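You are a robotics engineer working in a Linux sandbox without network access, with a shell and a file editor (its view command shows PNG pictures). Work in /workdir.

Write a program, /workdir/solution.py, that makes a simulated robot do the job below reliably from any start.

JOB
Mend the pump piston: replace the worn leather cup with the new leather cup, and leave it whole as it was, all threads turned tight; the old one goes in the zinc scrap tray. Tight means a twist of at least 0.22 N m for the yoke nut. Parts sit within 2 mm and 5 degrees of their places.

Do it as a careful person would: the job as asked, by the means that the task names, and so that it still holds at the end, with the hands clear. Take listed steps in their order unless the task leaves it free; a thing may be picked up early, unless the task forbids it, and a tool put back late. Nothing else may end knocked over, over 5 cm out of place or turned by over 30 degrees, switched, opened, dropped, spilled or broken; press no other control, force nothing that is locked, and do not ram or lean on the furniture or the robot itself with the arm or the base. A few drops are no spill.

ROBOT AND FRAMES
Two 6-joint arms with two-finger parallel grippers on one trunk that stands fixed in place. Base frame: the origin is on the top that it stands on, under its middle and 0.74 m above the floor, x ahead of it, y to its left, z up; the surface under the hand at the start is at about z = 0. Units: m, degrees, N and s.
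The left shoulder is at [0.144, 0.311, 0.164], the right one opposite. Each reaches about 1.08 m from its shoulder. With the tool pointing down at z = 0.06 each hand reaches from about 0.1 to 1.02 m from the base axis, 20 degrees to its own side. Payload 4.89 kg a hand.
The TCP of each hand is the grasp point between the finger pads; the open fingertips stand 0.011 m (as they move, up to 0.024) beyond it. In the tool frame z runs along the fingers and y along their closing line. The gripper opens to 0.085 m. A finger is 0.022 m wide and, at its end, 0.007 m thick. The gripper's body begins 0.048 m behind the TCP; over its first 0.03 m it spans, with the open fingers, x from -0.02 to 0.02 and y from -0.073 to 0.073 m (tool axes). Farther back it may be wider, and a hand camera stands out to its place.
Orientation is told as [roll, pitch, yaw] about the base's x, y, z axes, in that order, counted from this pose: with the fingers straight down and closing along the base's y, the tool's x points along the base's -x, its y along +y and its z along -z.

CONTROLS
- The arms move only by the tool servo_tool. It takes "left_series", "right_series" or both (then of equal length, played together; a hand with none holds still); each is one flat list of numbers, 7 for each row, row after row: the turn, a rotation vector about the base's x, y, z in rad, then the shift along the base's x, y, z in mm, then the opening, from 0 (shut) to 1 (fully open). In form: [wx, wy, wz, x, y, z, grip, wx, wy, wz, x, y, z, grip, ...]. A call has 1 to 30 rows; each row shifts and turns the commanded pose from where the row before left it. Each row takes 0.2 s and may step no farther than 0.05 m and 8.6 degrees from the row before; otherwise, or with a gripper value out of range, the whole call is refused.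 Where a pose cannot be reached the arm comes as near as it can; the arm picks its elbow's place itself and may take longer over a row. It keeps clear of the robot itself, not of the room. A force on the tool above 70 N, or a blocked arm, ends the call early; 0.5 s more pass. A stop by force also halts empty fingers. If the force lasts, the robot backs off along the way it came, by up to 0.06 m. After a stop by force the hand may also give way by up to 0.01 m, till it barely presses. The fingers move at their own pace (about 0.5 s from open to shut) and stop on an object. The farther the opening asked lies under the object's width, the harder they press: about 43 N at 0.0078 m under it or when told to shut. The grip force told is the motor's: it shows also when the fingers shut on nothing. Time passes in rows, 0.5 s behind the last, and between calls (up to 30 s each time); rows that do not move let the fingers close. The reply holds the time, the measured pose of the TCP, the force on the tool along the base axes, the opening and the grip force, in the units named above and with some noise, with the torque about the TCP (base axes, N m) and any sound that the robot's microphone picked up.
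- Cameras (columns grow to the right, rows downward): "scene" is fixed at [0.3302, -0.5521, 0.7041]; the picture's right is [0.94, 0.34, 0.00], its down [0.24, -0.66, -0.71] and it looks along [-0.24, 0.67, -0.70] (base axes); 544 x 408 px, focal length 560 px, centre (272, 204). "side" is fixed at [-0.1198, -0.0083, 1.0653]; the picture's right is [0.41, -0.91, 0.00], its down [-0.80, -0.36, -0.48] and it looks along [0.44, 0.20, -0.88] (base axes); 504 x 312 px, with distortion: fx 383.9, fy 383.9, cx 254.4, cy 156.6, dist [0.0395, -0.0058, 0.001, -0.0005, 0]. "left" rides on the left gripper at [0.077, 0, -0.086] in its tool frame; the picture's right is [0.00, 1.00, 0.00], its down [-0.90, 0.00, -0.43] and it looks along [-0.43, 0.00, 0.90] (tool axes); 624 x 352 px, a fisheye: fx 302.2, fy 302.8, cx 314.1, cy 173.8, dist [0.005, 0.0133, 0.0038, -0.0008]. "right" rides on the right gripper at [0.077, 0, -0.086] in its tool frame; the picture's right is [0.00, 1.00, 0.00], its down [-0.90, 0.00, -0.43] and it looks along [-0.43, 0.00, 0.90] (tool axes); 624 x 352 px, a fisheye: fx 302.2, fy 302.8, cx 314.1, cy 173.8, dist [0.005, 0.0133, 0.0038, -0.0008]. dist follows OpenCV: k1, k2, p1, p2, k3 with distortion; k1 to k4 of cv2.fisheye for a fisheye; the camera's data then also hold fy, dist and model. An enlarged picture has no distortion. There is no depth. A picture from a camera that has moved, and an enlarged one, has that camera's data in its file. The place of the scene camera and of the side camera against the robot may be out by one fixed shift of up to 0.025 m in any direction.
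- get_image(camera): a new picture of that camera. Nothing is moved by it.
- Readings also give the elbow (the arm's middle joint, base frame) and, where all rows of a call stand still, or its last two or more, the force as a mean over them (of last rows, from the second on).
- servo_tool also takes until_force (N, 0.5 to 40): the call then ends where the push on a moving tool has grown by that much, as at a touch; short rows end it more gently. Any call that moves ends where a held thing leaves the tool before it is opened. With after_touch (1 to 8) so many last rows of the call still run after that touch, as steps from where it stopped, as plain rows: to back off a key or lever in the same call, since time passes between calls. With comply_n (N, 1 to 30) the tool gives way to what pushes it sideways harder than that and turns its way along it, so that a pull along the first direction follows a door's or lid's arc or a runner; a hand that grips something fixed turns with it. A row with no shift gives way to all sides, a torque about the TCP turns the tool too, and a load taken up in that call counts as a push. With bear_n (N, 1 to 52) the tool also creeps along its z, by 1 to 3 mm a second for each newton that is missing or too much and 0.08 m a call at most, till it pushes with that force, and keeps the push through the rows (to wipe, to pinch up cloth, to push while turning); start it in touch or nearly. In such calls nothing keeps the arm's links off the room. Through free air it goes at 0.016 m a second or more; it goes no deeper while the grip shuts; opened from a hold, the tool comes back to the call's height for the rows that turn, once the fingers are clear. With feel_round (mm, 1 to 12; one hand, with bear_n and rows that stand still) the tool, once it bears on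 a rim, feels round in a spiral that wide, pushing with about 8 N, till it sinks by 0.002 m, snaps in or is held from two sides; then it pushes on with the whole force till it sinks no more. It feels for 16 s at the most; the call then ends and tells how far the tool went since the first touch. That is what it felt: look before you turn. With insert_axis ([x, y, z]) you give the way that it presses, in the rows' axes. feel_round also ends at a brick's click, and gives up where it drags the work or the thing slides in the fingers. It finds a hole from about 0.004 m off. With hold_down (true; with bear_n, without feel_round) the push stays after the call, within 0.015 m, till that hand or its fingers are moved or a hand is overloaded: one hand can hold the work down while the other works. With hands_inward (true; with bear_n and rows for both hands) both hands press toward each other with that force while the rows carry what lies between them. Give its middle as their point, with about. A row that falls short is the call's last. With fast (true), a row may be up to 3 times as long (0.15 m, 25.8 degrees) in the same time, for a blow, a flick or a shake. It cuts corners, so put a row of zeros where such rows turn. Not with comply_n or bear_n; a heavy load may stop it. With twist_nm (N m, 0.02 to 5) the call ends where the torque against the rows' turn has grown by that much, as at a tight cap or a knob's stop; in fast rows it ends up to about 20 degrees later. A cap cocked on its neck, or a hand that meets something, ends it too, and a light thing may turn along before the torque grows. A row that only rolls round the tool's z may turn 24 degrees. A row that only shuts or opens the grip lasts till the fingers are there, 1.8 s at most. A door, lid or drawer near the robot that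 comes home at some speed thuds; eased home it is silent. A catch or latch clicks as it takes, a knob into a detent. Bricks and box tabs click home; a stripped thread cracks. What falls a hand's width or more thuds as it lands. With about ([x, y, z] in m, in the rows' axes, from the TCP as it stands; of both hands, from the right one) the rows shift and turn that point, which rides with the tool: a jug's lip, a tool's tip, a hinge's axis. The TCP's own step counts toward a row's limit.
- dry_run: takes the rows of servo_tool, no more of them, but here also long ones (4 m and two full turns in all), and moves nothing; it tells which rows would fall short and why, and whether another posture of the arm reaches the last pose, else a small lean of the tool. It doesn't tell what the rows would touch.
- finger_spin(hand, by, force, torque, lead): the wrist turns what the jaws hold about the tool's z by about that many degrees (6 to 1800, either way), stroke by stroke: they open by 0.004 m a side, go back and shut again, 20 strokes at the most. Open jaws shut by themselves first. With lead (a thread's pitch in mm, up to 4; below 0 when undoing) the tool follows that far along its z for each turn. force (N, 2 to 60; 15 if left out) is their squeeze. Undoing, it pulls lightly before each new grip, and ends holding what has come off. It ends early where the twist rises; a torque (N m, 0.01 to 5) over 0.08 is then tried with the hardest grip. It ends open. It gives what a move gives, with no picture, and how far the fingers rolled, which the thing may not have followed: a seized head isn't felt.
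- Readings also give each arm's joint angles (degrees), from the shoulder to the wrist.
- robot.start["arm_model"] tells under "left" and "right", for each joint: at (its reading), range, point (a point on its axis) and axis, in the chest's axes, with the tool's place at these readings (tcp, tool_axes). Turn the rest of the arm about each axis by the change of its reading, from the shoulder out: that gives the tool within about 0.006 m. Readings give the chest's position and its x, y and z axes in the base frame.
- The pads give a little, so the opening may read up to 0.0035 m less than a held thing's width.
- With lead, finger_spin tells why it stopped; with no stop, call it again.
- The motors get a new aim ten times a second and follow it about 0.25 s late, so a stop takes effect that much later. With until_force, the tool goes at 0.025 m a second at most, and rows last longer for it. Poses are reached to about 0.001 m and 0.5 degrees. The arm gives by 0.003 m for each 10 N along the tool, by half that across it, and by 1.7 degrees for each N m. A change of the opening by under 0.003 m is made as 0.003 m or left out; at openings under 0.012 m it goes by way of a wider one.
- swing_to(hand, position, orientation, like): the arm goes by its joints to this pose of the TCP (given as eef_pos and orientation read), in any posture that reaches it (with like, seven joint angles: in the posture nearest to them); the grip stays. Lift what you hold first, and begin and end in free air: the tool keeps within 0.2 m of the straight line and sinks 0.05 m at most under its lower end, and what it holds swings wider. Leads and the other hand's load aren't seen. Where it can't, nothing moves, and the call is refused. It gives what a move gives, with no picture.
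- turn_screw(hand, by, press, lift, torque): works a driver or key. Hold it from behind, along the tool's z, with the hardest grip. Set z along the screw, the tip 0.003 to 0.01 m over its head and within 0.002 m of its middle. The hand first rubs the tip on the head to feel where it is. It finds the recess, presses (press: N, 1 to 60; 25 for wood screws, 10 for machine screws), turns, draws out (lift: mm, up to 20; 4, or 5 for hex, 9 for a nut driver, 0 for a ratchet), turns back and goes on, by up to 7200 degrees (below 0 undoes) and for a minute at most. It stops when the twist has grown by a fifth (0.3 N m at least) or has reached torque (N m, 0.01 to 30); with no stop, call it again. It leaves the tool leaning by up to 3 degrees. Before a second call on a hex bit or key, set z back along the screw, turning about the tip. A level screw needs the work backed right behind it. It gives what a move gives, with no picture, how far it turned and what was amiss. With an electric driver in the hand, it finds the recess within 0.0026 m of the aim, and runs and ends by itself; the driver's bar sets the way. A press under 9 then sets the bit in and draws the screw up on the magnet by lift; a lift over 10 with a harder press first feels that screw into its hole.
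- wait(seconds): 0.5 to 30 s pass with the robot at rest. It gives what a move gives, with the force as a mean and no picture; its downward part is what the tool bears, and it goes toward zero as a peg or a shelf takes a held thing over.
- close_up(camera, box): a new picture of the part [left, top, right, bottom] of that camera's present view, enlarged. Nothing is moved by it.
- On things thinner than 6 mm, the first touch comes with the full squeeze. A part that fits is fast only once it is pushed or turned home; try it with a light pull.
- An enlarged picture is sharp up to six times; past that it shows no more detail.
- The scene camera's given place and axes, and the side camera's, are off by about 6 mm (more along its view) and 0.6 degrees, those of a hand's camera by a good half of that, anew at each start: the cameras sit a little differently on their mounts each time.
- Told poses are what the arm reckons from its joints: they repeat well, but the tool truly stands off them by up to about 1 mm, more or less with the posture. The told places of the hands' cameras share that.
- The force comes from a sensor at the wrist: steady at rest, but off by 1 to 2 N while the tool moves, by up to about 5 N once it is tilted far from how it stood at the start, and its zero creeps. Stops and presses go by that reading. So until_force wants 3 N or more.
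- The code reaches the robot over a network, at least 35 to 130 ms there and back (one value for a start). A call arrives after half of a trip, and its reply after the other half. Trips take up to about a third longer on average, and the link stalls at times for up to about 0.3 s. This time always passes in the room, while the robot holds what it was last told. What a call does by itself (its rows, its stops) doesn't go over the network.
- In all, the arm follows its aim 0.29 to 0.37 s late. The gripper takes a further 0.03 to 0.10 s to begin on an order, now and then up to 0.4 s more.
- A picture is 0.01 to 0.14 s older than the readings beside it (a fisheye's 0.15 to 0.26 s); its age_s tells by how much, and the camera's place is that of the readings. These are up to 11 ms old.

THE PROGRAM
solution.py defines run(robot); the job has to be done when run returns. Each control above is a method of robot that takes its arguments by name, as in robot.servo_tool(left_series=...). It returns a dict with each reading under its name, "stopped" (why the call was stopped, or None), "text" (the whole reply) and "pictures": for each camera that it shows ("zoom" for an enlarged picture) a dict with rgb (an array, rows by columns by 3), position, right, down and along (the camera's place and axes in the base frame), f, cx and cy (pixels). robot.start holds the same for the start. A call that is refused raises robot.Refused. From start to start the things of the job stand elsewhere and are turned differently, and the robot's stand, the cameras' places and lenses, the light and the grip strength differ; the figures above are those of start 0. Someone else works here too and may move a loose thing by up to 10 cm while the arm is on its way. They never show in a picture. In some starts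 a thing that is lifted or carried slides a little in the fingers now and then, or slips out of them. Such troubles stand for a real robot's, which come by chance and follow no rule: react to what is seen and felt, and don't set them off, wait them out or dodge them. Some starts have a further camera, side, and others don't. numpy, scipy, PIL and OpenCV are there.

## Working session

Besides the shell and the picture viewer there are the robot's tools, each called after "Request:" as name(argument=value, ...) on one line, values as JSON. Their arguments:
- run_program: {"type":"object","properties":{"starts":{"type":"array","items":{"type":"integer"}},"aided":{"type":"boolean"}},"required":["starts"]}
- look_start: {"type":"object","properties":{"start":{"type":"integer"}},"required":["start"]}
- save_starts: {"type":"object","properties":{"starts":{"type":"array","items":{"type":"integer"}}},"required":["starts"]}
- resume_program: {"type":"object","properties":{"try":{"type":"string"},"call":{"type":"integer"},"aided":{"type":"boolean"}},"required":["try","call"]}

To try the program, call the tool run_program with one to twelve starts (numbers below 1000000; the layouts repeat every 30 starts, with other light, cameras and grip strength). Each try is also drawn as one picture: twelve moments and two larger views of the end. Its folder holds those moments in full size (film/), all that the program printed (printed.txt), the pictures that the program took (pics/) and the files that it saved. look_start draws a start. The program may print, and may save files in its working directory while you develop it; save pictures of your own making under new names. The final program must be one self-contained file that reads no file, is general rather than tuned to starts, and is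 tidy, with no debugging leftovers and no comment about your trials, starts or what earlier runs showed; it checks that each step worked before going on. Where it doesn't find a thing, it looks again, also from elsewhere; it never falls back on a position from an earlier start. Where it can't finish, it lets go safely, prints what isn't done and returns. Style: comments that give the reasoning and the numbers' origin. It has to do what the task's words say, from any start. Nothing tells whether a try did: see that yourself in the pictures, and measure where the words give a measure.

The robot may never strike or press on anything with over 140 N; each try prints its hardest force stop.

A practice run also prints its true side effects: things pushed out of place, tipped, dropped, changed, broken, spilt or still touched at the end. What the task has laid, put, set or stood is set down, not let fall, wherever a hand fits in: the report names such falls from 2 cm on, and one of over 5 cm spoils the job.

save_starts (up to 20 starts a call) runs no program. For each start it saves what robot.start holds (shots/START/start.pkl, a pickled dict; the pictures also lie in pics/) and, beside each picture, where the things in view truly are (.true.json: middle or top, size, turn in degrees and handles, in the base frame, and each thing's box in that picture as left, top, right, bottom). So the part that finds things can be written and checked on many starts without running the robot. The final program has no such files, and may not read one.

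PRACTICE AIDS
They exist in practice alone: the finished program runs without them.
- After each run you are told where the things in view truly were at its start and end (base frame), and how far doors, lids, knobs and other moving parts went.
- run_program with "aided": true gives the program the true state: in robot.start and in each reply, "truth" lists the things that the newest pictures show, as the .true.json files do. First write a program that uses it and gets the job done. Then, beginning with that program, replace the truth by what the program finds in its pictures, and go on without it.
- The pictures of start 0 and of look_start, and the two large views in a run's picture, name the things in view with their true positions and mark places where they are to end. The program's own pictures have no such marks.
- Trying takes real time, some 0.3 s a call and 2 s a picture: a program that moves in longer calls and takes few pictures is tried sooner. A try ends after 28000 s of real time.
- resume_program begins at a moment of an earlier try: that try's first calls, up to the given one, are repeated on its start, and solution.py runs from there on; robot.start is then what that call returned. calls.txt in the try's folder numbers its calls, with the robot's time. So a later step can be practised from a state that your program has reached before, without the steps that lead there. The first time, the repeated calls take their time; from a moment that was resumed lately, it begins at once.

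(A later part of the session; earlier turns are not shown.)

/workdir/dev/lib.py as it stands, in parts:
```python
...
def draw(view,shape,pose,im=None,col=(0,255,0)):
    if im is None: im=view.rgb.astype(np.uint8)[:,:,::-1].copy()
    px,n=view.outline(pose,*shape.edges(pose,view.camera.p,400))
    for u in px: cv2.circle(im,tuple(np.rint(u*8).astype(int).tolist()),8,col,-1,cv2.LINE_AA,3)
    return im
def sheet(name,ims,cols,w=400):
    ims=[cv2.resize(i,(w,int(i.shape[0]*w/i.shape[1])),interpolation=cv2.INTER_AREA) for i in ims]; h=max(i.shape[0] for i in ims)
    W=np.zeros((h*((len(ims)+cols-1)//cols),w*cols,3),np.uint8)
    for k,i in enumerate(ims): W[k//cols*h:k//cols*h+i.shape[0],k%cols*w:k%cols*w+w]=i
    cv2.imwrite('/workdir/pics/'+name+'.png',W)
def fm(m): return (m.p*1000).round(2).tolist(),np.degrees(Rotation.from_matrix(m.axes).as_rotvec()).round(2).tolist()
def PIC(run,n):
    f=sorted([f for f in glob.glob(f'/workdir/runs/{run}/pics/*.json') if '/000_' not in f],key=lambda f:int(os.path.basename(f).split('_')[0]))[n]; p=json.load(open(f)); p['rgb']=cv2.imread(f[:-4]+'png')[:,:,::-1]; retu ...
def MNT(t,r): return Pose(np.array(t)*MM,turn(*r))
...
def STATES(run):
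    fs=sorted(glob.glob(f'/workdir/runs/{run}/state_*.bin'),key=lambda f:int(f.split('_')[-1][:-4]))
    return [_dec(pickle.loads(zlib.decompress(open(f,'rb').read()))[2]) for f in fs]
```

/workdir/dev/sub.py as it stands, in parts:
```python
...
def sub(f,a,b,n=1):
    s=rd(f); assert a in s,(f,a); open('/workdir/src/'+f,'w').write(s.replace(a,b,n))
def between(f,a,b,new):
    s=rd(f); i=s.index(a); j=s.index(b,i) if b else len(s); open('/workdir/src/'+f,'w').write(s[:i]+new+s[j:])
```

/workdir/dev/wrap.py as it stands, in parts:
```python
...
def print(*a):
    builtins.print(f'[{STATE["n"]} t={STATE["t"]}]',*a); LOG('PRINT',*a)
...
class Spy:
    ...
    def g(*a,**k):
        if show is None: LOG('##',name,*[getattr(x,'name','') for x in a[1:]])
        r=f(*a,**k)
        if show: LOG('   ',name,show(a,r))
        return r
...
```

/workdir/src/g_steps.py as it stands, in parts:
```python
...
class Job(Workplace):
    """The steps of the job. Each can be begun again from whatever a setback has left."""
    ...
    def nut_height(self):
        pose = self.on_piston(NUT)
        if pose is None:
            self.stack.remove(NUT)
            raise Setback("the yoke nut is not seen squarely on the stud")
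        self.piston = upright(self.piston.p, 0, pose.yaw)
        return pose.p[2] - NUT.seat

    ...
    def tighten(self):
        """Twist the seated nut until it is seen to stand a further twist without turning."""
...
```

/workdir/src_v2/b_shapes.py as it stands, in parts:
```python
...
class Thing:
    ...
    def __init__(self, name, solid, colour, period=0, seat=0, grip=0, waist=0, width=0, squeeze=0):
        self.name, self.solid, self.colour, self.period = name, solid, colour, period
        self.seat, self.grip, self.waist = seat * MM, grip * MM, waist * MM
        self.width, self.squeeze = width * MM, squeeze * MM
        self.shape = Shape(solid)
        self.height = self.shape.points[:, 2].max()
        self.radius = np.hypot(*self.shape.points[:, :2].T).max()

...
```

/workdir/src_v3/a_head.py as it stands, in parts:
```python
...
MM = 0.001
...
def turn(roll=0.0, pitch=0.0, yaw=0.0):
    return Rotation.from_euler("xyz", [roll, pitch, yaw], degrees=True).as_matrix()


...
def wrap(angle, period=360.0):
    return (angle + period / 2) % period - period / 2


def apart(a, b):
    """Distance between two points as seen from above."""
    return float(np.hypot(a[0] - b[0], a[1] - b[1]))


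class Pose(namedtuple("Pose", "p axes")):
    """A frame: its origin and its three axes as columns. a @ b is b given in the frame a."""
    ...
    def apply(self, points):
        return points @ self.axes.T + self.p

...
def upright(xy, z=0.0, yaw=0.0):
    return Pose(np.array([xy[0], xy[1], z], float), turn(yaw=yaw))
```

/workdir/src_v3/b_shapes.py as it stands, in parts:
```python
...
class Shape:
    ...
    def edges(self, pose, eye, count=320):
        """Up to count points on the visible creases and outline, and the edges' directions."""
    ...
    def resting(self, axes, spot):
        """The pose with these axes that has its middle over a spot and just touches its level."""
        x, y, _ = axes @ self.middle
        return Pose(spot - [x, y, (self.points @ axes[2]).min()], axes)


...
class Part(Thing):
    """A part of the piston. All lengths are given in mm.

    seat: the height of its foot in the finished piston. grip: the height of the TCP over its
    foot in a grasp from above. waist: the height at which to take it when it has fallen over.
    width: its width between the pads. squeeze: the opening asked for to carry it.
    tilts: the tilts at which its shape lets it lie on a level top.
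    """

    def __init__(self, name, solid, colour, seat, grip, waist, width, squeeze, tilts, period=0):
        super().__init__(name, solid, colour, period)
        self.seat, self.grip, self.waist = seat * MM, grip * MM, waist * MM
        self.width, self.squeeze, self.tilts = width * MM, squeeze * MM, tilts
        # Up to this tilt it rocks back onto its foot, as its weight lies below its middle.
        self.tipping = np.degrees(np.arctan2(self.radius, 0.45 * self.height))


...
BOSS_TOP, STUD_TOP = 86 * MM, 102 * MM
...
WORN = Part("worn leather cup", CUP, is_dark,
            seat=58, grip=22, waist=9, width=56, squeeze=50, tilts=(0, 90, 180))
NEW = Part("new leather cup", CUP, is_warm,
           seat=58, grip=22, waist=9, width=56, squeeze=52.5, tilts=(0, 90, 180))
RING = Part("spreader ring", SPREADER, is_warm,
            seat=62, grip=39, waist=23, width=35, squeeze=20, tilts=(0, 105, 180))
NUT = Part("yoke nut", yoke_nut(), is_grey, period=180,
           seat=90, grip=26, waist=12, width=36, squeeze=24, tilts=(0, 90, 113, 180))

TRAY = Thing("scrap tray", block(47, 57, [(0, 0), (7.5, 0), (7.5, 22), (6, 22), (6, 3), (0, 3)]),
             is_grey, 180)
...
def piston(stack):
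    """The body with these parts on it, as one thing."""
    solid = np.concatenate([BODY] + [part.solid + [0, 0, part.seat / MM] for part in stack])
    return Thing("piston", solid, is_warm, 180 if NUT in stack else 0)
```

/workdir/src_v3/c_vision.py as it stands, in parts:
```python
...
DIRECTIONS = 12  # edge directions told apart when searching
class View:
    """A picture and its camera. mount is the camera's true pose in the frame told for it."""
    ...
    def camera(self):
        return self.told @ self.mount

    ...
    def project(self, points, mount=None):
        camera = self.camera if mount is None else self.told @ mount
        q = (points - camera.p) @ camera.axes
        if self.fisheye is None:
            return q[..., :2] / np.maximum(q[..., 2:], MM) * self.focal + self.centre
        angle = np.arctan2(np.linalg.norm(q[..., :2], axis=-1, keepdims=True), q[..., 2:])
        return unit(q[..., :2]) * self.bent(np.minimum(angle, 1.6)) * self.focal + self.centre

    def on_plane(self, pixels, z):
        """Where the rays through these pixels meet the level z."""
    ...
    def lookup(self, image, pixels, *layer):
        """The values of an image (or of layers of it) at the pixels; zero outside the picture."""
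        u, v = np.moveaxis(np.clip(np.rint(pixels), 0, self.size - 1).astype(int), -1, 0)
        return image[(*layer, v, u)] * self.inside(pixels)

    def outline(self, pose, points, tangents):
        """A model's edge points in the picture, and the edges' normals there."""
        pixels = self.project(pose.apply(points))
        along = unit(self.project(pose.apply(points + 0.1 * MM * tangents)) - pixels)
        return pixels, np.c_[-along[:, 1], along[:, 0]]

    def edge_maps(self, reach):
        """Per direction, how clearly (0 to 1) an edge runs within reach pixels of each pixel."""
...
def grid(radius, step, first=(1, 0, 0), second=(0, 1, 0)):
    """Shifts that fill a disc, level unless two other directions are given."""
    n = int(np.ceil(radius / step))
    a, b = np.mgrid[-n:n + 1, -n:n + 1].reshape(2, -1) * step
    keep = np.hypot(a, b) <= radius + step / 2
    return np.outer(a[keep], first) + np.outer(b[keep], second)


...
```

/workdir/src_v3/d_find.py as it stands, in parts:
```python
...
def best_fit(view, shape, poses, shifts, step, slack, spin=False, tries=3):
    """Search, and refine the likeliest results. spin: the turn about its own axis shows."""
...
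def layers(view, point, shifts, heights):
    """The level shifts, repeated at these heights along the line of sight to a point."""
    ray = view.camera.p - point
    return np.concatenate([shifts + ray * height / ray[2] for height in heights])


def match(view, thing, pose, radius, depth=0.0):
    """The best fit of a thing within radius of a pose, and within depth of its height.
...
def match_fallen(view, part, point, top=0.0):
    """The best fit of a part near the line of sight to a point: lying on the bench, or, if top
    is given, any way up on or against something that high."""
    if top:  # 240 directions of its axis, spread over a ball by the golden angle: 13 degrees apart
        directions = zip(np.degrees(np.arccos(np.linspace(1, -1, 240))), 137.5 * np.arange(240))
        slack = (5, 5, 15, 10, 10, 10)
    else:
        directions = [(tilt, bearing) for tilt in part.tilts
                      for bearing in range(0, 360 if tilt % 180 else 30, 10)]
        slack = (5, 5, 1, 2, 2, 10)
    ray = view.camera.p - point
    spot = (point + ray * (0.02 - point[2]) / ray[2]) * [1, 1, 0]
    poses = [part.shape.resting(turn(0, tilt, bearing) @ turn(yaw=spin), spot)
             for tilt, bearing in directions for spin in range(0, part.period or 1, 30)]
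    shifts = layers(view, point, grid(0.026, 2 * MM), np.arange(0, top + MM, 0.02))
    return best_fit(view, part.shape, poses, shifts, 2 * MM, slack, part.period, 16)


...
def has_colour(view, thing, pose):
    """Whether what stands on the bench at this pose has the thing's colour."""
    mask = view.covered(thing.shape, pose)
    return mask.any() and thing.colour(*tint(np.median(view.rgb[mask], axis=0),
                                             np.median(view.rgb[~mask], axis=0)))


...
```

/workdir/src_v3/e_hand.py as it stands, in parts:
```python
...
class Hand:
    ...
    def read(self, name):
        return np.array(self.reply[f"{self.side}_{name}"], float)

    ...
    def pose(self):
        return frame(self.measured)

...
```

```bash
cd /workdir && cat dev/epi.py; grep -n "finger_spin" runs/026_start64/calls.txt | tr '\n' ';'; tail -12 runs/026_start64/calls.txt | tr '\n' ';'; ls runs/026_start64/pics/*.png | sed 's/.*\///; s/.png//' | tr '\n' ' '; cat > solution.py <<'EOF'
def run(robot):
    print(robot.start["text"])
EOF
```

```text
_wd=Job.withdraw
def _wd2(self):
    if NUT in self.stack and NEW in self.stack:
        LOG('#### EPILOGUE')
        self.round_nut(-1); h=self.hand; ts=[round(self.piston.yaw,1)]
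        if self.piston.p[1]>0.07:
          for T in (0.15,0.2,0.25,0.3,0.35,0.4,0.5):
            self.grip_nut(); s=self.turn_nut(24,angle=1.5,twist_nm=T); self.let_go(); self.nut_height()
            ts.append((T,s,round(self.piston.yaw,1)))
            if not s: break
            self.round_nut(-1)
        else:
          for T in (0.3,0.45,0.6,0.8,1.0,1.5):
            s=h.spin(by=60,force=60,torque=T,lead=1.5); txt=h.reply['text']; self.nut_height()
            ts.append((T,s[:30],'crack' in txt,round(self.piston.yaw,1)))
        print('torque test',ts)
    _wd(self)
Job.withdraw=_wd2
427:427 988.5 s finger_spin;429:429 996.5 s finger_spin;431:431 1024.1 s finger_spin;433:433 1038.7 s finger_spin;435:435 1052.7 s finger_spin;450:450 1080.8 s finger_spin;452:452 1095.4 s finger_spin;454:454 1111.7 s finger_spin;456:456 1125.8 s finger_spin;458:458 1139.4 s finger_spin;473:473 1173.8 s finger_spin;475:475 1187.6 s finger_spin;476 1187.7 s close_up;477 1189.6 s servo_tool;478 1189.7 s dry_run;479 1193.0 s servo_tool;480 1193.1 s get_image;481 1210.1 s close_up;482 1210.6 s dry_run;483 1211.9 s servo_tool;484 1212.0 s get_image;485 1212.7 s close_up;486 1213.9 s servo_tool;487 1214.8 s servo_tool;000_left 000_right 000_scene 000_side 005_right 006_zoom 010_right 011_zoom 014_right 015_zoom 019_zoom 021_zoom 024_zoom 027_zoom 029_zoom 033_right 034_zoom 035_zoom 039_right 043_right 046_right 050_right 055_zoom 131_zoom 137_zoom 139_zoom 148_zoom 154_zoom 157_zoom 166_right 168_zoom 174_zoom 177_zoom 179_zoom 186_zoom 193_zoom 196_zoom 198_zoom 209_right 210_zoom 216_zoom 218_zoom 224_zoom 231_zoom 234_zoom 236_zoom 245_zoom 248_right 249_zoom 250_zoom 251_zoom 252_zoom 253_zoom 260_zoom 263_zoom 268_right 269_zoom 270_zoom 271_zoom 272_zoom 273_zoom 279_zoom 282_zoom 286_right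 287_zoom 289_zoom 290_zoom 291_zoom 292_zoom 298_zoom 301_zoom 305_right 306_zoom 307_zoom 308_zoom 310_zoom 311_zoom 317_zoom 320_zoom 323_right 324_zoom 325_zoom 326_zoom 327_zoom 328_zoom 334_zoom 336_zoom 343_zoom 346_right 347_zoom 349_zoom 350_zoom 351_zoom 352_zoom 358_zoom 360_zoom 373_zoom 376_right 377_zoom 378_zoom 379_zoom 380_zoom 381_zoom 387_zoom 389_zoom 400_zoom 406_zoom 409_zoom 411_zoom 417_zoom 424_zoom 476_zoom 479_zoom 481_zoom 483_zoom 485_zoom 488_zoom 491_zoom 495_zoom 501_zoom 503_zoom 505_zoom 508_zoom 510_zoom 512_zoom 515_zoom 519_zoom 525_zoom 528_zoom 530_zoom 534_right 535_zoom 538_right 539_zoom 
```

Request:
resume_program(try="026_start62", call=194)

```text
start 62: the program ran to its end; ended at 350 s after 0 calls; force stops 0; side effects: pp yoke is still touched; picture: runs/028_start62/film.png
truly, at the start (base frame, m): new leather cup middle [0.289, 0.011, 0.009], turned 71.0 degrees; spreader ring middle [0.2, 0.1, 0.076], turned -90.0 degrees; yoke nut middle [0.2, 0.1, 0.11], turned -90.0 degrees; worn leather cup middle [0.2, 0.1, 0.067], turned -90.0 degrees; scrap top [0.2, -0.15, 0.004], turned -90.0 degrees; tool box lid middle [0.519, 0.55, 0.167], turned to -0.0 degrees (shut 0.0, open 105.0); leaflet middle [0.511, 0.079, 0.133], turned -96.0 degrees; tool box middle [0.52, 0.55, 0.062], turned -92.0 degrees; oil can middle [0.42, -0.26, 0.093], turned -75.0 degrees; pipe wrench middle [0.33, 0.57, 0.015], turned -84.0 degrees; wooden mallet middle [0.59, -0.35, 0.03], turned -86.0 degrees
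truly, at the end (base frame, m): new leather cup middle [0.199, 0.1, 0.067], turned 71.0 degrees; spreader ring middle [0.2, 0.1, 0.076], turned -94.0 degrees; yoke nut middle [0.2, 0.1, 0.118], turned 15.0 degrees; worn leather cup middle [0.199, -0.149, 0.013], turned -88.0 degrees; scrap top [0.2, -0.15, 0.004], turned -90.0 degrees; zinc scrap tray middle [0.2, -0.15, 0.011], turned -90.0 degrees; leaflet middle [0.511, 0.079, 0.133], turned -96.0 degrees
truly, parts that move: tool box lid turns from 0 (shut) to 105 (open) degrees: -0 at the start, -0 to -0 on the way, -0 at the end
time: 349.8
left_eef_pos: [0.4998, 0.2932, 0.5789]
left_orientation: [0.0, -0.1, 0.0]
left_force: [-0.8, -1.0, -0.1]
left_wrist_torque: [0.15, -0.11, 0.0]
left_opening: 0.0852
left_finger_force: 0.0
left_joint angles: [-0.9, 2.9, 0.0, 50.7, 53.7, 90.0, -0.9]
left_elbow: [0.0821, 0.4129, 0.5878]
right_eef_pos: [0.2004, 0.0996, 0.125]
right_orientation: [0.6, -0.4, 99.3]
right_force: [0.1, 1.0, -8.5]
right_wrist_torque: [0.05, -0.11, -0.02]
right_opening: 0.0355
right_finger_force: 40.2
right_joint angles: [60.1, 12.3, 0.0, 110.4, 122.7, 89.3, -39.2]
right_elbow: [0.099, -0.3379, 0.5792]
right joints allow a turn about the tool's z of: [210.0, -130.0]
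chest position: [0.0, -0.0001, 0.164]
chest axes: [[1.0, 0.0, -0.0001], [0.0, 1.0, 0.0], [0.0001, 0.0, 1.0]]
```

```bash
cd /workdir && cat > /tmp/v.py <<'EOF'
import sys,cv2,numpy as np
run=sys.argv[1]; cols=int(sys.argv[2]); w=int(sys.argv[3]); ims=[]
import glob
for n in sys.argv[4:]:
    i=cv2.imread(glob.glob(f'/workdir/runs/{run}/pics/{n}_*.png')[0]); i=cv2.resize(i,(w,int(i.shape[0]*w/i.shape[1])),interpolation=cv2.INTER_AREA); cv2.putText(i,n,(4,16),0,0.55,(0,255,255),2); ims.append(i)
h=max(i.shape[0] for i in ims); W=np.zeros((h*((len(ims)+cols-1)//cols),w*cols,3),np.uint8)
for k,i in enumerate(ims): W[k//cols*h:k//cols*h+i.shape[0],k%cols*w:k%cols*w+w]=i
cv2.imwrite('/workdir/pics/m1.png',W)
EOF
cp /tmp/v.py pn.py; python pn.py 026_start64 5 300 248 249 250 251 252 253 260 263 279 282 298 301 317 320 334 336 358 360 387 389
```

```text
(no output)
```

View /workdir/pics/m1.png

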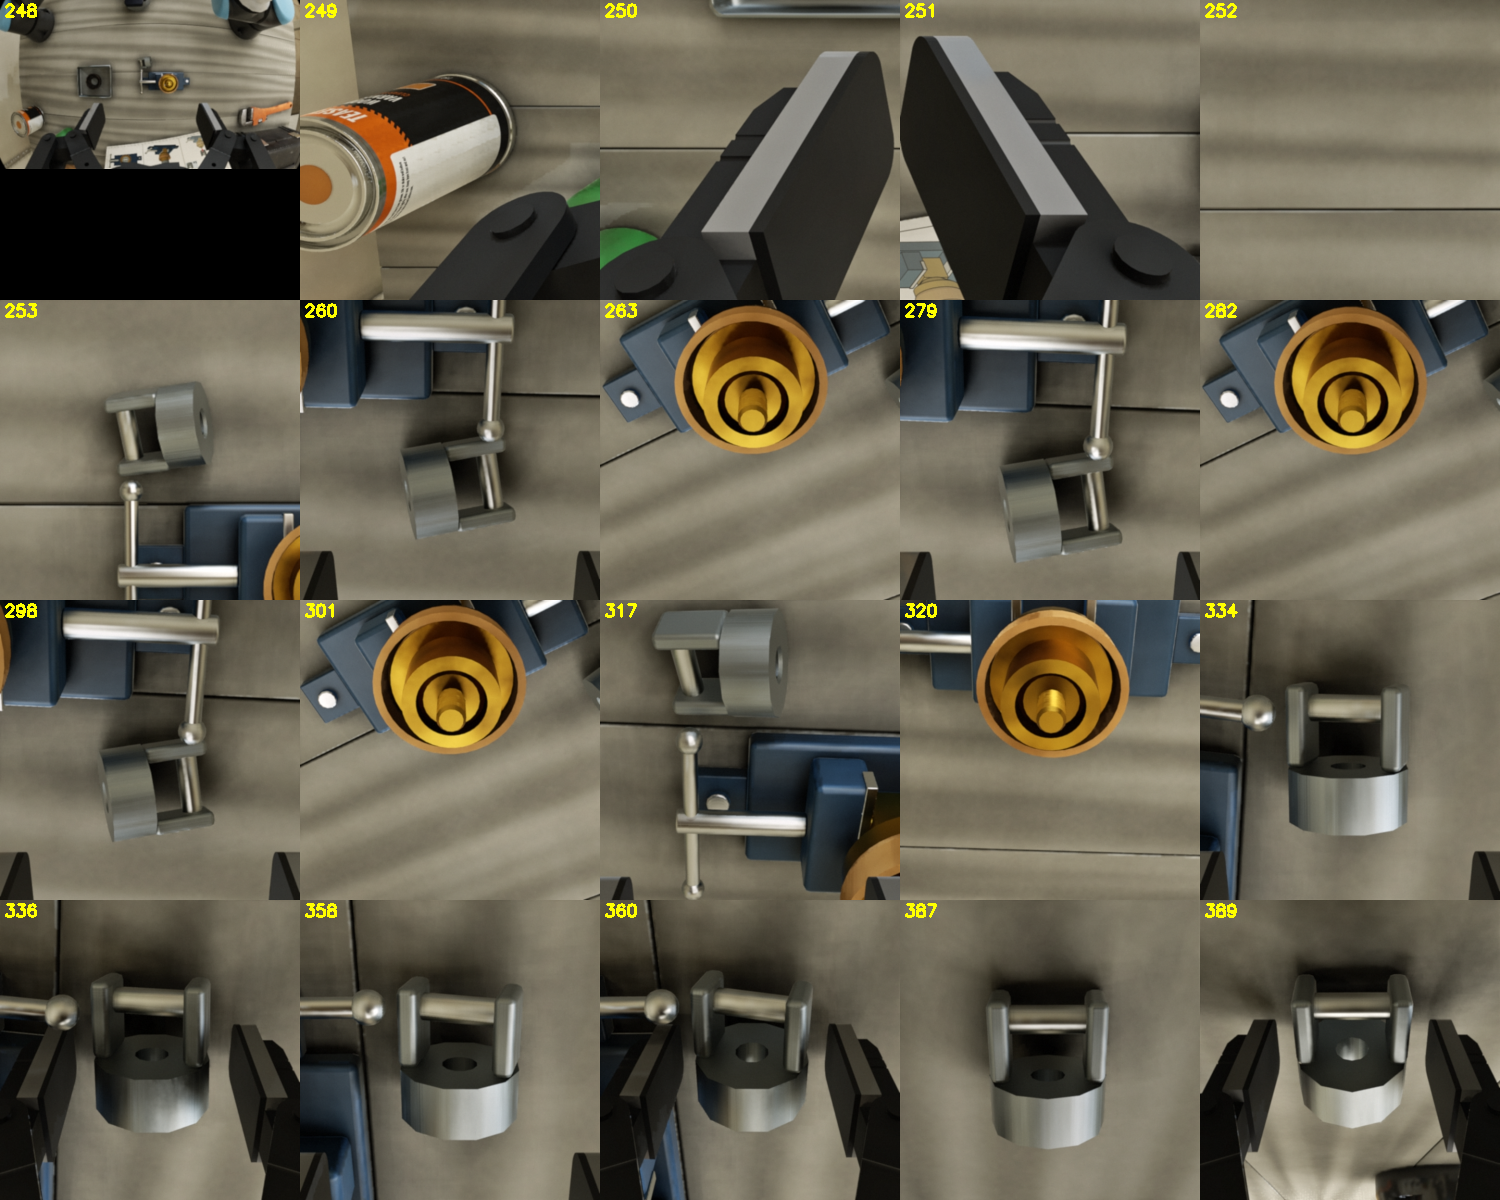

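```bash
cd /workdir && grep "calibrate axis" runs/027_start64/log.txt; cat > /tmp/t.py <<'EOF'
exec(open('/workdir/dev/lib.py').read())
def PN(run,n):
    f=glob.glob(f'/workdir/runs/{run}/pics/{n}_*.json')[0]; p=json.load(open(f)); p['rgb']=cv2.imread(f[:-4]+'png')[:,:,::-1]; return p
st=STATES('027_start64')[2]; m=st['hands'][0]['mount']; ims=[]
for a,b in((253,260),(273,279),(292,298),(311,317),(328,334)):
    v=View(PN('026_start64',a),m); pt=v.on_plane(v.size/2,0.015)
    f=match_fallen(v,NUT,pt); print(a,round(f.support,2),fm(f.pose),f.pose.tilt); ims.append(draw(v,NUT.shape,f.pose))
    p=match_fallen(v,NUT,pt,STUD_TOP); print('  propped',round(p.support,2),fm(p.pose),p.pose.tilt); ims.append(draw(v,NUT.shape,p.pose))
    v=View(PN('026_start64',b),m); g=match(v,NUT,f.pose,0.015,0.005); print(b,round(g.support,2),fm(g.pose),has_colour(v,NUT,g.pose)); ims.append(draw(v,NUT.shape,g.pose))
sheet('m1',ims,6,260)
EOF
python /tmp/t.py
```

```text
    calibrate axis [299.9, 100.0, 0.0] [0.0, 0.0, 1.5] mount [-0.8, 2.7, -4.9] [0.1, 0.0, -0.2]
253 0.49 ([267.96, 21.52, 18.0], [69.23, -70.95, -68.23]) 91.22106092640857
  propped 0.62 ([252.01, 32.97, 46.87], [67.43, 67.73, 73.63]) 86.98332117864018
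260 0.32 ([271.49, 25.68, 13.77], [69.03, -64.28, -72.76]) True
273 0.5 ([268.21, 22.86, 18.21], [69.54, -69.68, -65.89]) 91.12810380995305
  propped 0.61 ([251.51, 33.51, 68.95], [66.38, 69.1, 72.71]) 87.39859696794518
279 0.29 ([277.83, 26.56, 12.95], [67.66, -68.13, -65.76]) True
292 0.49 ([252.54, 26.14, 17.86], [60.48, 72.74, 62.99]) 88.32183184049207
  propped 0.6 ([252.31, 32.84, 45.64], [66.67, 67.55, 72.24]) 86.717962204107
298 0.41 ([264.54, 25.84, 16.93], [58.51, 74.72, 64.93]) True
311 0.44 ([237.5, 47.34, 18.09], [96.06, -13.83, 25.37]) 95.94250478123348
  propped 0.65 ([234.12, 48.71, 22.37], [90.96, -61.05, 57.76]) 102.60762572095769
317 0.44 ([238.82, 48.07, 21.71], [95.95, 21.5, -3.63]) True
328 0.49 ([268.29, 21.87, 18.23], [69.35, -70.66, -67.66]) 91.24169221915436
  propped 0.61 ([251.51, 31.99, 67.08], [71.06, 67.48, 76.46]) 88.38905161694335
334 0.45 ([268.49, 28.56, 7.61], [75.09, -68.64, -70.15]) True
```

View /workdir/pics/m1.png

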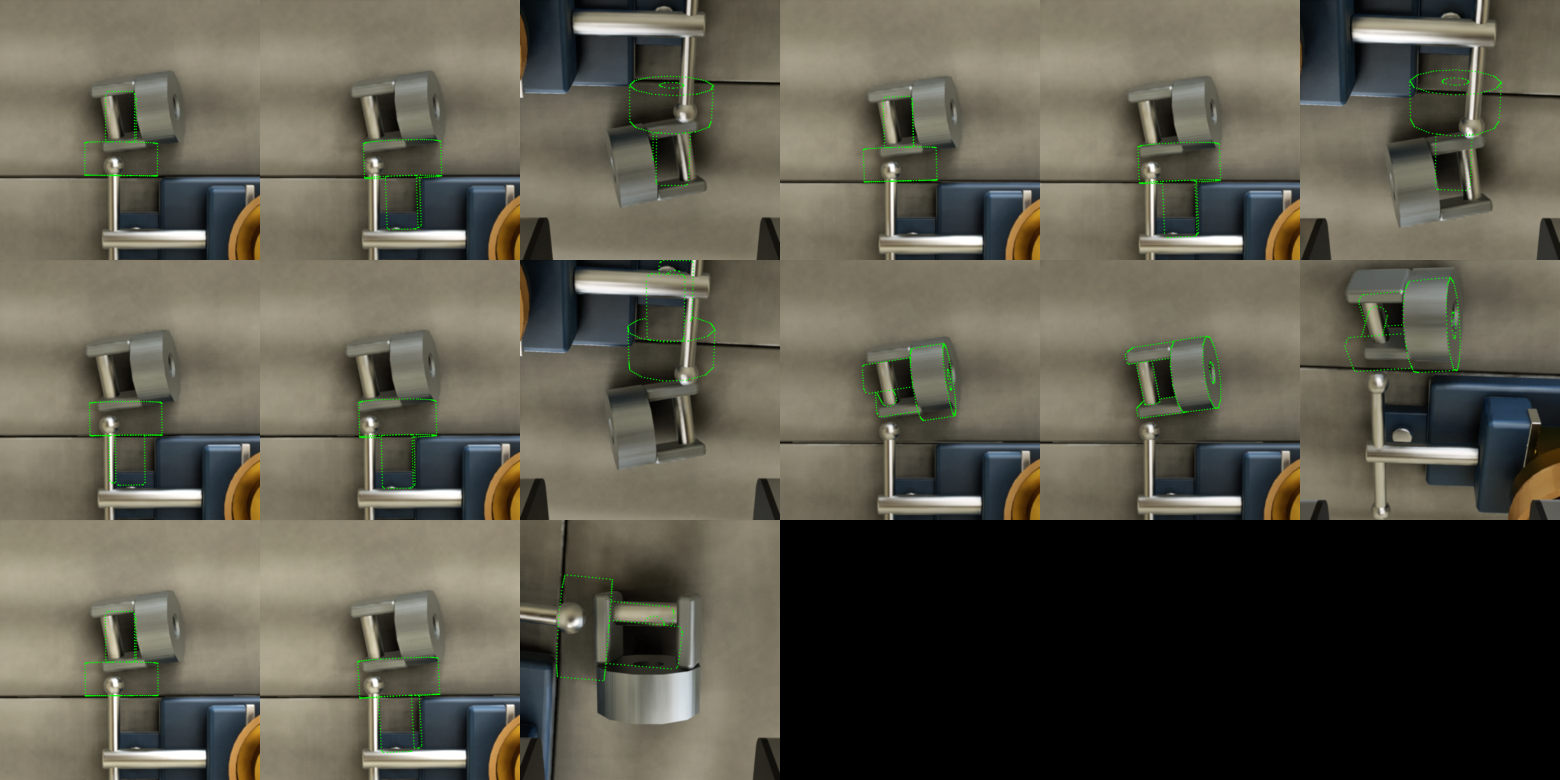

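```bash
cd /workdir && ls dev; ls runs | tr '\n' ' '; nproc; grep -c "look_for_fallen" runs/*/log.txt | grep -v ":0"; grep -h -A3 "look_for_fallen" runs/025_start12/log.txt | head -20
```

```text
M.pkl
base.py
cam4.npy
dims.py
e1.py
e10.py
e2.py
e3.py
e4.py
e5.py
e6.py
e7.py
e8.py
e9.py
epi.py
lib.py
r.py
resume.py
sub.py
t1.py
t10.py
t2.py
t3.py
t4.py
t5.py
t6.py
t7.py
t8.py
t9.py
tort.py
tp.py
wrap.py
x1.py
002_start7 003_start4 004_start4 005_start4 006_start7 007_start4 008_start0 008_start12 008_start18 008_start6 008_start7 008_start9 009_start18 009_start6 009_start9 010_start6 011_start6 012_start6 013_start6 014_start6 015_start6 016_start6 017_start12 017_start18 017_start6 017_start7 018_start0 018_start11 018_start12 018_start13 018_start3 018_start6 019_start0 019_start1 019_start10 019_start2 019_start4 019_start5 019_start8 019_start9 020_start14 020_start15 020_start16 020_start17 020_start19 020_start30 020_start37 020_start43 021_start17 022_start0 022_start14 022_start15 022_start8 023_start12 023_start17 023_start18 023_start30 023_start43 023_start44 023_start7 023_start8 024_start17 024_start43 025_start12 025_start18 025_start30 025_start36 025_start44 025_start49 025_start7 025_start8 026_start61 026_start62 026_start63 026_start64 027_start62 027_start64 028_start62 2
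runs/018_start3/log.txt:1
runs/020_start14/log.txt:12
runs/020_start15/log.txt:6
runs/020_start16/log.txt:6
runs/020_start19/log.txt:15
runs/020_start30/log.txt:26
runs/020_start37/log.txt:28
runs/020_start43/log.txt:10
runs/024_start17/log.txt:2
runs/025_start12/log.txt:2
## look_for_fallen yoke nut 
200 P42 close_up left [319, 0, 399, 80]
    best_fit 0.04 [78.3, 120.9, 31.2] [115.3, -27.6, 66.3] tilt 112 n468
## look_for_fallen yoke nut 
201 P43 close_up left [328, 122, 408, 202]
    best_fit 0.71 [261.8, 151.4, 22.7] [-177.6, 67.2, 164.4] tilt 113 n468
    has_colour yoke nut True [-0.17 -0.05]
```

```bash
cd /workdir && cat > dev/bench.py <<'EOF'
exec(open('/workdir/dev/lib.py').read())
def PN(run,n):
    f=glob.glob(f'/workdir/runs/{run}/pics/{n}_*.json')[0]; p=json.load(open(f)); p['rgb']=cv2.imread(f[:-4]+'png')[:,:,::-1]; return p
def cases():
    out=[]
    for f in sorted(glob.glob('/workdir/runs/0[1-9]*/log.txt')):
        run=f.split('/')[3]
        if run<'018': continue
        truth={}; mounts={}; L=open(f).read().split('\n'); seen={}
        for i,l in enumerate(L):
            m=re.match(r'\d+ P(\d+) (\S+) (\w+)',l)
            if m:
                side=m[3]; j=i+1
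                while 'TRUE' in L[j]:
                    t=re.match(r'\s+TRUE (.*?) (\[.*?\]) (\S+) (\S+)',L[j]); truth[t[1]]=(np.array(ast.literal_eval(t[2])),t[3],t[4]); j+=1
                if m[2]!='close_up' or side not in mounts: continue
                for name,(c,yaw,tilt) in truth.items():
                    if name not in _T or tilt=='None' or float(tilt)<10 or c[2]>0.045: continue
                    try: p=PIC(run,int(m[1]))
                    except Exception: continue
                    v=View(p,mounts[side]); pt=v.on_plane(v.size/2,c[2]); d=np.linalg.norm(c-v.camera.p)
                    key=(name,tuple(c.round(2)),d>0.3)
                    if apart(pt,c)<0.02 and d>0.16 and seen.get(key,0)<2:
                        seen[key]=seen.get(key,0)+1; out.append((run,int(m[1]),name,c,float(tilt),tuple(mounts[side])))
            m=re.match(r'\s+calibrate axis .* mount (\[.*?\]) (\[.*?\])',l)
            if m: mounts[side]=MNT(ast.literal_eval(m[1]),ast.literal_eval(m[2]))
    return out
if __name__=='__main__':
    c=cases(); pickle.dump(c,open('/workdir/dev/cases.pkl','wb'))
    for x in c: print(x[:5])
EOF
python dev/bench.py | cut -c1-110
```

```text
('020_start14', 14, 'yoke nut', array([0.472, 0.096, 0.017]), 90.0)
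('020_start14', 17, 'yoke nut', array([0.472, 0.096, 0.017]), 90.0)
('020_start14', 20, 'yoke nut', array([0.472, 0.096, 0.017]), 90.0)
('020_start14', 25, 'yoke nut', array([0.402, 0.214, 0.018]), 90.0)
('020_start14', 27, 'yoke nut', array([0.402, 0.214, 0.018]), 90.0)
('020_start14', 31, 'yoke nut', array([0.402, 0.214, 0.018]), 90.0)
('020_start14', 42, 'yoke nut', array([0.148, 0.096, 0.018]), 90.0)
('020_start14', 44, 'yoke nut', array([0.148, 0.096, 0.018]), 90.0)
('020_start14', 48, 'yoke nut', array([0.148, 0.096, 0.018]), 90.0)
('020_start14', 58, 'yoke nut', array([0.149, 0.095, 0.018]), 90.0)
('020_start14', 105, 'spreader ring', array([0.406, 0.182, 0.021]), 105.0)
('020_start14', 110, 'spreader ring', array([0.406, 0.182, 0.021]), 105.0)
('020_start14', 114, 'spreader ring', array([0.406, 0.182, 0.021]), 105.0)
('020_start14', 120, 'spreader ring', array([0.406, 0.182, 0.021]), 105.0)
('020_start15', 16, 'yoke nut', array([ 0.162, -0.073,  0.015]), 113.0)
('020_start15', 20, 'yoke nut', array([ 0.162, -0.073,  0.015]), 113.0)
('020_start15', 28, 'yoke nut', array([ 0.183, -0.008,  0.015]), 113.0)
('020_start15', 32, 'yoke nut', array([ 0.183, -0.008,  0.015]), 113.0)
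('020_start15', 43, 'spreader ring', array([0.473, 0.2  , 0.014]), 180.0)
('020_start15', 46, 'spreader ring', array([0.473, 0.2  , 0.014]), 180.0)
('020_start15', 58, 'spreader ring', array([0.473, 0.2  , 0.014]), 180.0)
('020_start15', 61, 'spreader ring', array([ 0.409, -0.017,  0.021]), 105.0)
('020_start15', 65, 'spreader ring', array([ 0.409, -0.017,  0.021]), 105.0)
('020_start15', 66, 'spreader ring', array([ 0.409, -0.017,  0.021]), 105.0)
('020_start15', 78, 'spreader ring', array([ 0.409, -0.017,  0.021]), 105.0)
('020_start16', 14, 'yoke nut', array([0.23 , 0.058, 0.015]), 113.0)
('020_start16', 16, 'yoke nut', array([0.23 , 0.058, 0.015]), 113.0)
('020_start19', 16, 'yoke nut', array([ 0.18 , -0.129,  0.015]), 113.0)
('020_start19', 20, 'yoke nut', array([ 0.18 , -0.129,  0.015]), 113.0)
('020_start19', 26, 'yoke nut', array([ 0.131, -0.008,  0.015]), 113.0)
('020_start19', 28, 'yoke nut', array([ 0.131, -0.008,  0.015]), 113.0)
('020_start19', 32, 'yoke nut', array([ 0.131, -0.008,  0.015]), 113.0)
('020_start19', 40, 'yoke nut', array([ 0.138, -0.009,  0.015]), 113.0)
('020_start19', 46, 'yoke nut', array([ 0.138, -0.009,  0.015]), 113.0)
('020_start19', 52, 'yoke nut', array([ 0.138, -0.009,  0.015]), 113.0)
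('020_start19', 61, 'yoke nut', array([ 0.133, -0.006,  0.015]), 113.0)
('020_start19', 78, 'yoke nut', array([ 0.136, -0.008,  0.015]), 113.0)
('020_start19', 84, 'yoke nut', array([ 0.132, -0.004,  0.016]), 102.0)
('020_start19', 86, 'yoke nut', array([ 0.132, -0.004,  0.016]), 102.0)
('020_start19', 90, 'yoke nut', array([ 0.132, -0.004,  0.016]), 102.0)
('020_start19', 131, 'yoke nut', array([0.095, 0.05 , 0.015]), 113.0)
('020_start19', 133, 'yoke nut', array([0.095, 0.05 , 0.015]), 113.0)
('020_start19', 137, 'yoke nut', array([0.095, 0.05 , 0.015]), 113.0)
('020_start19', 140, 'yoke nut', array([0.144, 0.002, 0.015]), 113.0)
('020_start19', 144, 'yoke nut', array([0.144, 0.002, 0.015]), 113.0)
('020_start19', 145, 'yoke nut', array([0.144, 0.002, 0.015]), 113.0)
('020_start19', 149, 'yoke nut', array([0.144, 0.002, 0.015]), 113.0)
('020_start19', 157, 'yoke nut', array([ 0.15 , -0.012,  0.016]), 102.0)
('020_start19', 161, 'yoke nut', array([ 0.15 , -0.012,  0.016]), 102.0)
('020_start19', 165, 'yoke nut', array([ 0.136, -0.074,  0.015]), 113.0)
('020_start19', 168, 'yoke nut', array([ 0.136, -0.074,  0.015]), 113.0)
('020_start19', 172, 'yoke nut', array([ 0.136, -0.074,  0.015]), 113.0)
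('020_start37', 112, 'yoke nut', array([ 0.054, -0.05 ,  0.018]), 90.0)
('020_start37', 154, 'yoke nut', array([ 0.054, -0.05 ,  0.018]), 90.0)
('020_start43', 57, 'yoke nut', array([ 0.408, -0.024,  0.018]), 90.0)
('020_start43', 61, 'yoke nut', array([ 0.408, -0.024,  0.018]), 90.0)
('020_start43', 66, 'yoke nut', array([ 0.408, -0.024,  0.018]), 90.0)
('020_start43', 70, 'yoke nut', array([ 0.408, -0.024,  0.018]), 90.0)
('020_start43', 84, 'spreader ring', array([0.413, 0.121, 0.021]), 105.0)
('020_start43', 85, 'spreader ring', array([0.413, 0.121, 0.021]), 105.0)
('020_start43', 92, 'spreader ring', array([0.41 , 0.119, 0.02 ]), 104.0)
('020_start43', 93, 'spreader ring', array([0.41 , 0.119, 0.02 ]), 104.0)
('020_start43', 114, 'new leather cup', array([0.265, 0.203, 0.009]), 180.0)
('020_start43', 116, 'new leather cup', array([0.265, 0.203, 0.009]), 180.0)
('020_start43', 120, 'new leather cup', array([0.265, 0.203, 0.009]), 180.0)
('025_start12', 39, 'yoke nut', array([0.279, 0.147, 0.015]), 113.0)
('025_start12', 43, 'yoke nut', array([0.279, 0.147, 0.015]), 113.0)
('025_start12', 44, 'yoke nut', array([0.279, 0.147, 0.015]), 113.0)
```

```bash
cd /workdir && cat > dev/b2.py <<'EOF'
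import sys
exec(open('/workdir/dev/bench.py').read().split("if __name__")[0])
from multiprocessing import Pool
cv2.setNumThreads(1)
C=pickle.load(open('/workdir/dev/cases.pkl','rb'))
m64=tuple(MNT([-0.8, 2.7, -4.9],[0.1, 0.0, -0.2]))
C+=[('026_start64',str(n),'yoke nut',np.array([0.236,0.029,0.017]),95,m64) for n in (253,273,292,311,328,260,334)]
def load(c):
    return View(PN(c[0],c[1]) if isinstance(c[1],str) else PIC(c[0],c[1]),Pose(*c[5]))
def one(c):
    v=load(c); part=_T[c[2]]; t=time.time()
    f=match_fallen(v,part,v.on_plane(v.size/2,0.015)); e=np.linalg.norm(f.pose.apply(part.shape.middle)-c[3])/MM
    spin=np.degrees(np.arctan2(f.pose.axes[2,1],-f.pose.axes[2,0]))
    return c,f.support,e,f.pose.tilt,wrap(spin,180),time.time()-t,tuple(f.pose)
if __name__=='__main__':
    if len(sys.argv)>1: exec(open(sys.argv[1]).read())
    R=Pool(2).map(one,C); ims=[]
    ok=[r for r in R if r[2]<6 and abs(r[3]-r[0][4])<12]
    print(len(ok),'of',len(R),'time',np.mean([r[5] for r in R]).round(1),'supports',np.sort([r[1] for r in ok]).round(2)[:25])
    print('spins',sorted((round(r[3]),round(r[4])) for r in ok if r[0][2]=='yoke nut' and r[3]<110))
    for r in R:
        if not any(r is o for o in ok): print('BAD',r[0][:3],r[0][4],np.round(r[1:5],2)); ims.append(draw(load(r[0]),_T[r[0][2]].shape,Pose(*r[6])))
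    if ims: sheet('m1',ims[:18],6,260)
EOF
OMP_NUM_THREADS=1 OPENBLAS_NUM_THREADS=1 python dev/b2.py
```

```text
66 of 75 time 3.5 supports [0.44 0.54 0.56 0.58 0.58 0.61 0.62 0.62 0.62 0.63 0.63 0.65 0.65 0.68 0.68 0.68 0.68 0.68 0.69 0.69 0.69 0.69 0.7  0.7  0.7 ]
spins [(90, -82), (90, -81), (90, -80), (90, -80), (90, 14), (90, 15), (90, 15), (90, 43), (90, 74), (90, 80), (90, 81), (90, 82), (90, 84), (90, 88), (95, -36), (96, -65), (102, -15), (104, 16), (109, 12), (110, 2)]
BAD ('020_start14', 25, 'yoke nut') 90.0 [  0.39  14.57 110.51  78.32]
BAD ('020_start14', 27, 'yoke nut') 90.0 [  0.54   7.61 113.79  86.05]
BAD ('020_start19', 84, 'yoke nut') 102.0 [  0.53   8.57 111.32   7.63]
BAD ('020_start19', 161, 'yoke nut') 102.0 [  0.57   6.55 111.14  19.23]
BAD ('026_start64', '253', 'yoke nut') 95 [  0.49  14.18  91.23 -88.95]
BAD ('026_start64', '273', 'yoke nut') 95 [  0.5   14.14  91.14 -87.97]
BAD ('026_start64', '292', 'yoke nut') 95 [ 0.53 36.63 87.98 77.52]
BAD ('026_start64', '328', 'yoke nut') 95 [  0.49  14.39  91.25 -88.73]
BAD ('026_start64', '334', 'yoke nut') 95 [ 0.64 13.29 96.53 60.19]
```

```bash
cd /workdir && cat > dev/v1.py <<'EOF'
NUT.rests=[(0,0),(180,0),(113,0),(102,15),(102,-15)]+[(90,s) for s in range(15,180,30)]
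for p in (RING,WORN,NEW): p.rests=[(t,0) for t in p.tilts]
def match_fallen(view, part, point, top=0.0):
    ways=[turn(0,tilt,bearing)@turn(yaw=spin) for tilt,spin in part.rests for bearing in range(0,360 if tilt%180 else part.period or 1,10)]
    slack = (5, 5, 1, 2, 2, 10)
    ray = view.camera.p - point
    spot = (point + ray * (0.02 - point[2]) / ray[2]) * [1, 1, 0]
    poses = [part.shape.resting(a, spot) for a in ways]
    shifts = layers(view, point, grid(0.026, 2 * MM), np.arange(0, top + MM, 0.02))
    return best_fit(view, part.shape, poses, shifts, 2 * MM, slack, part.period, 16)
EOF
cat dev/v1.py > dev/v2.py; cat >> dev/v2.py <<'EOF'
def search(view, shape, poses, shifts, step):
    scale = view.scale(poses[0].apply(shape.middle))
    reach=int(np.clip(round(step * scale), 1, 12))
    maps = view.edge_maps(reach)
    found = []
    for pose in poses:
        points, tangents = shape.edges(pose, view.camera.p, 120)
        pixels, normals = view.outline(pose, points, tangents)
        angle = np.arctan2(normals[:, 1], normals[:, 0])
        layer = np.rint(angle * DIRECTIONS / np.pi).astype(int) % DIRECTIONS
        scores = view.lookup(maps, view.project(pose.apply(points) + shifts[:, None]), layer).mean(1)
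        best = scores.argmax()
        found.append((scores[best]*np.sqrt(len(points)), Pose(pose.p + shifts[best], pose.axes)))
    return sorted(found, key=lambda item: -item[0])
EOF
export OMP_NUM_THREADS=1 OPENBLAS_NUM_THREADS=1; python dev/b2.py dev/v1.py;  python dev/b2.py dev/v2.py
```

```text
74 of 75 time 2.6 supports [0.56 0.57 0.58 0.6  0.61 0.61 0.61 0.62 0.63 0.63 0.63 0.63 0.64 0.64 0.64 0.65 0.65 0.66 0.67 0.68 0.68 0.68 0.69 0.69 0.69]
spins [(90, -82), (90, -82), (90, -80), (90, 14), (90, 15), (90, 15), (90, 41), (90, 43), (90, 74), (90, 74), (90, 79), (90, 79), (90, 79), (90, 80), (92, 40), (102, -15), (102, -15), (102, -14), (102, -13), (102, 15), (103, -15), (103, -14), (103, -14), (103, -14), (103, -14), (103, 13), (103, 15), (110, 2)]
BAD ('020_start14', 42, 'yoke nut') 90.0 [ 0.61  8.21 85.31 77.17]
74 of 75 time 2.8 supports [0.56 0.57 0.58 0.6  0.61 0.61 0.61 0.63 0.63 0.63 0.63 0.64 0.64 0.64 0.64 0.65 0.65 0.66 0.67 0.68 0.68 0.68 0.69 0.69 0.69]
spins [(90, -82), (90, -82), (90, -80), (90, -44), (90, -41), (90, 14), (90, 15), (90, 15), (90, 41), (90, 43), (90, 79), (90, 79), (90, 79), (90, 80), (92, 40), (102, -15), (102, -15), (102, -14), (102, -13), (102, 15), (103, -15), (103, -14), (103, -14), (103, -14), (103, -14), (103, 13), (103, 15), (110, 2)]
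BAD ('020_start14', 42, 'yoke nut') 90.0 [ 0.61  8.21 85.31 77.17]
```

View /workdir/pics/m1.png

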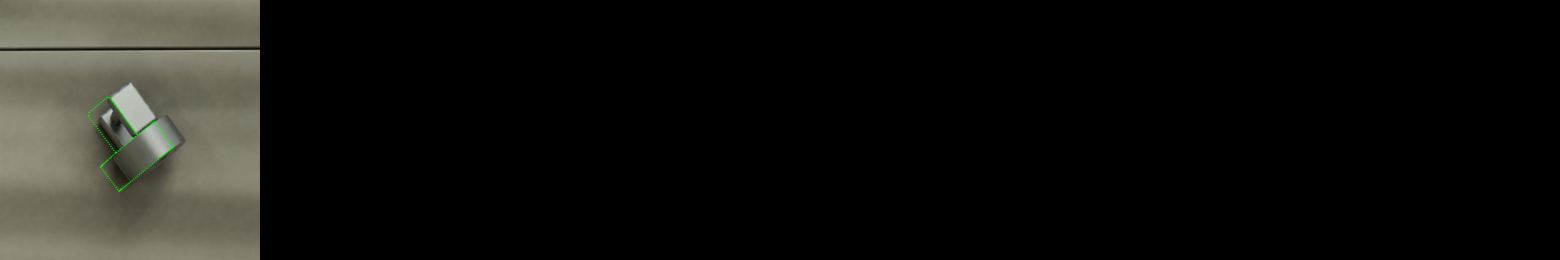

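```bash
cd /workdir && cat > /tmp/e.py <<'EOF'
import sys; sys.path.insert(0,'/workdir/dev')
from sub import *
sub('b_shapes.py','''    tilts: the tilts at which its shape lets it lie on a level top.
''','''    ways: how its shape lets it lie on a level top, each as a tilt and a turn about its axis.
''')
sub('b_shapes.py','squeeze, tilts, period=0):','squeeze, ways, period=0):')
sub('b_shapes.py','self.width, self.squeeze, self.tilts = width * MM, squeeze * MM, tilts','self.width, self.squeeze = width * MM, squeeze * MM\n        self.ways = [(0, 0), (180, 0)] + ways')
sub('b_shapes.py','''ways: how its shape lets it lie on a level top, each as a tilt and a turn about its axis.''','''ways: how its shape lets it lie on its side, each as a tilt and a turn about its own axis.''')
sub('b_shapes.py','tilts=(0, 90, 180))','ways=[(90, 0)])',2)
sub('b_shapes.py','tilts=(0, 105, 180))','ways=[(105, 0)])')
sub('b_shapes.py','''squeeze=24, tilts=(0, 90, 113, 180))''','''squeeze=24,
           # on both lugs, on one lug, or on a flat
           ways=[(113, 0), (102, 15), (102, -15)] + [(90, spin) for spin in range(15, 180, 30)])''')
between('d_find.py','    if top:  # 240','    shifts = layers(view, point, grid(0.026','''    if top:  # 240 directions of its axis, spread over a ball by the golden angle: 13 degrees apart
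        tilts = np.degrees(np.arccos(np.linspace(1, -1, 240)))
        ways = [(tilt, 137.5 * i, spin) for i, tilt in enumerate(tilts)
                for spin in range(0, part.period or 1, 30)]
        slack = (5, 5, 15, 10, 10, 10)
    else:
        ways = [(tilt, bearing, spin) for tilt, spin in part.ways
                for bearing in range(0, 360 if tilt % 180 else part.period or 1, 10)]
        slack = (5, 5, 1, 2, 2, 10)
    ray = view.camera.p - point
    spot = (point + ray * (0.02 - point[2]) / ray[2]) * [1, 1, 0]
    poses = [part.shape.resting(turn(0, tilt, bearing) @ turn(yaw=spin), spot)
             for tilt, bearing, spin in ways]
''')
EOF
python /tmp/e.py; ls runs/027_start64/state*; cat > dev/x.py <<'EOF'

def _run(robot):
    job=Job(robot); h=job.hand; h.aim=h.measured; h.opening=h.read('opening')
    job.piston=upright(job.piston.p,0,h.aim[5]); job.nut_height()
    try: job.tighten()
    except Setback as e: print(e)
EOF
python dev/resume.py 027_start64 $(ls runs/027_start64/state* | sed 's/.*_//; s/.bin//' | sort -n | tail -1) > dev/r.py; ./mk.sh dev/r.py dev/x.py
```

```text
runs/027_start64/state_0.bin
runs/027_start64/state_112.bin
runs/027_start64/state_127.bin
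runs/027_start64/state_145.bin
runs/027_start64/state_162.bin
runs/027_start64/state_179.bin
runs/027_start64/state_253.bin
runs/027_start64/state_42.bin
1609 solution.py
```

Request:
resume_program(try="026_start64", call=426, aided=true)

```text
start 64: the program ran to its end; ended at 1003 s after 7 calls; force stops 0; side effects: none; picture: runs/029_start64/film.png
truly, at the start (base frame, m): new leather cup middle [0.244, 0.285, 0.009], turned 166.0 degrees; spreader ring middle [0.3, 0.1, 0.076], turned -90.0 degrees; yoke nut middle [0.3, 0.1, 0.11], turned -90.0 degrees; worn leather cup middle [0.3, 0.1, 0.067], turned -90.0 degrees; scrap top [0.3, -0.15, 0.004], turned -90.0 degrees; tool box lid middle [0.619, 0.55, 0.167], turned to -0.0 degrees (shut 0.0, open 105.0); leaflet middle [0.612, 0.1, 0.133], turned -80.0 degrees; oil can middle [0.52, -0.26, 0.093], turned -75.0 degrees; tool box middle [0.62, 0.55, 0.062], turned -92.0 degrees; zinc scrap tray middle [0.3, -0.15, 0.011], turned -90.0 degrees; pipe wrench middle [0.43, 0.57, 0.015], turned -84.0 degrees
truly, at the end (base frame, m): new leather cup middle [0.301, 0.1, 0.067], turned 166.0 degrees; spreader ring middle [0.3, 0.1, 0.076], turned 147.0 degrees; yoke nut middle [0.3, 0.1, 0.11], turned -77.0 degrees; worn leather cup middle [0.3, -0.152, 0.013], turned -91.0 degrees; scrap top [0.3, -0.15, 0.004], turned -90.0 degrees; zinc scrap tray middle [0.3, -0.15, 0.011], turned -90.0 degrees; leaflet middle [0.612, 0.1, 0.133], turned -80.0 degrees
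truly, parts that move: tool box lid turns from 0 (shut) to 105 (open) degrees: -0 at the start, -0 to -0 on the way, -0 at the end
cpu 2 robot 1003.1
```

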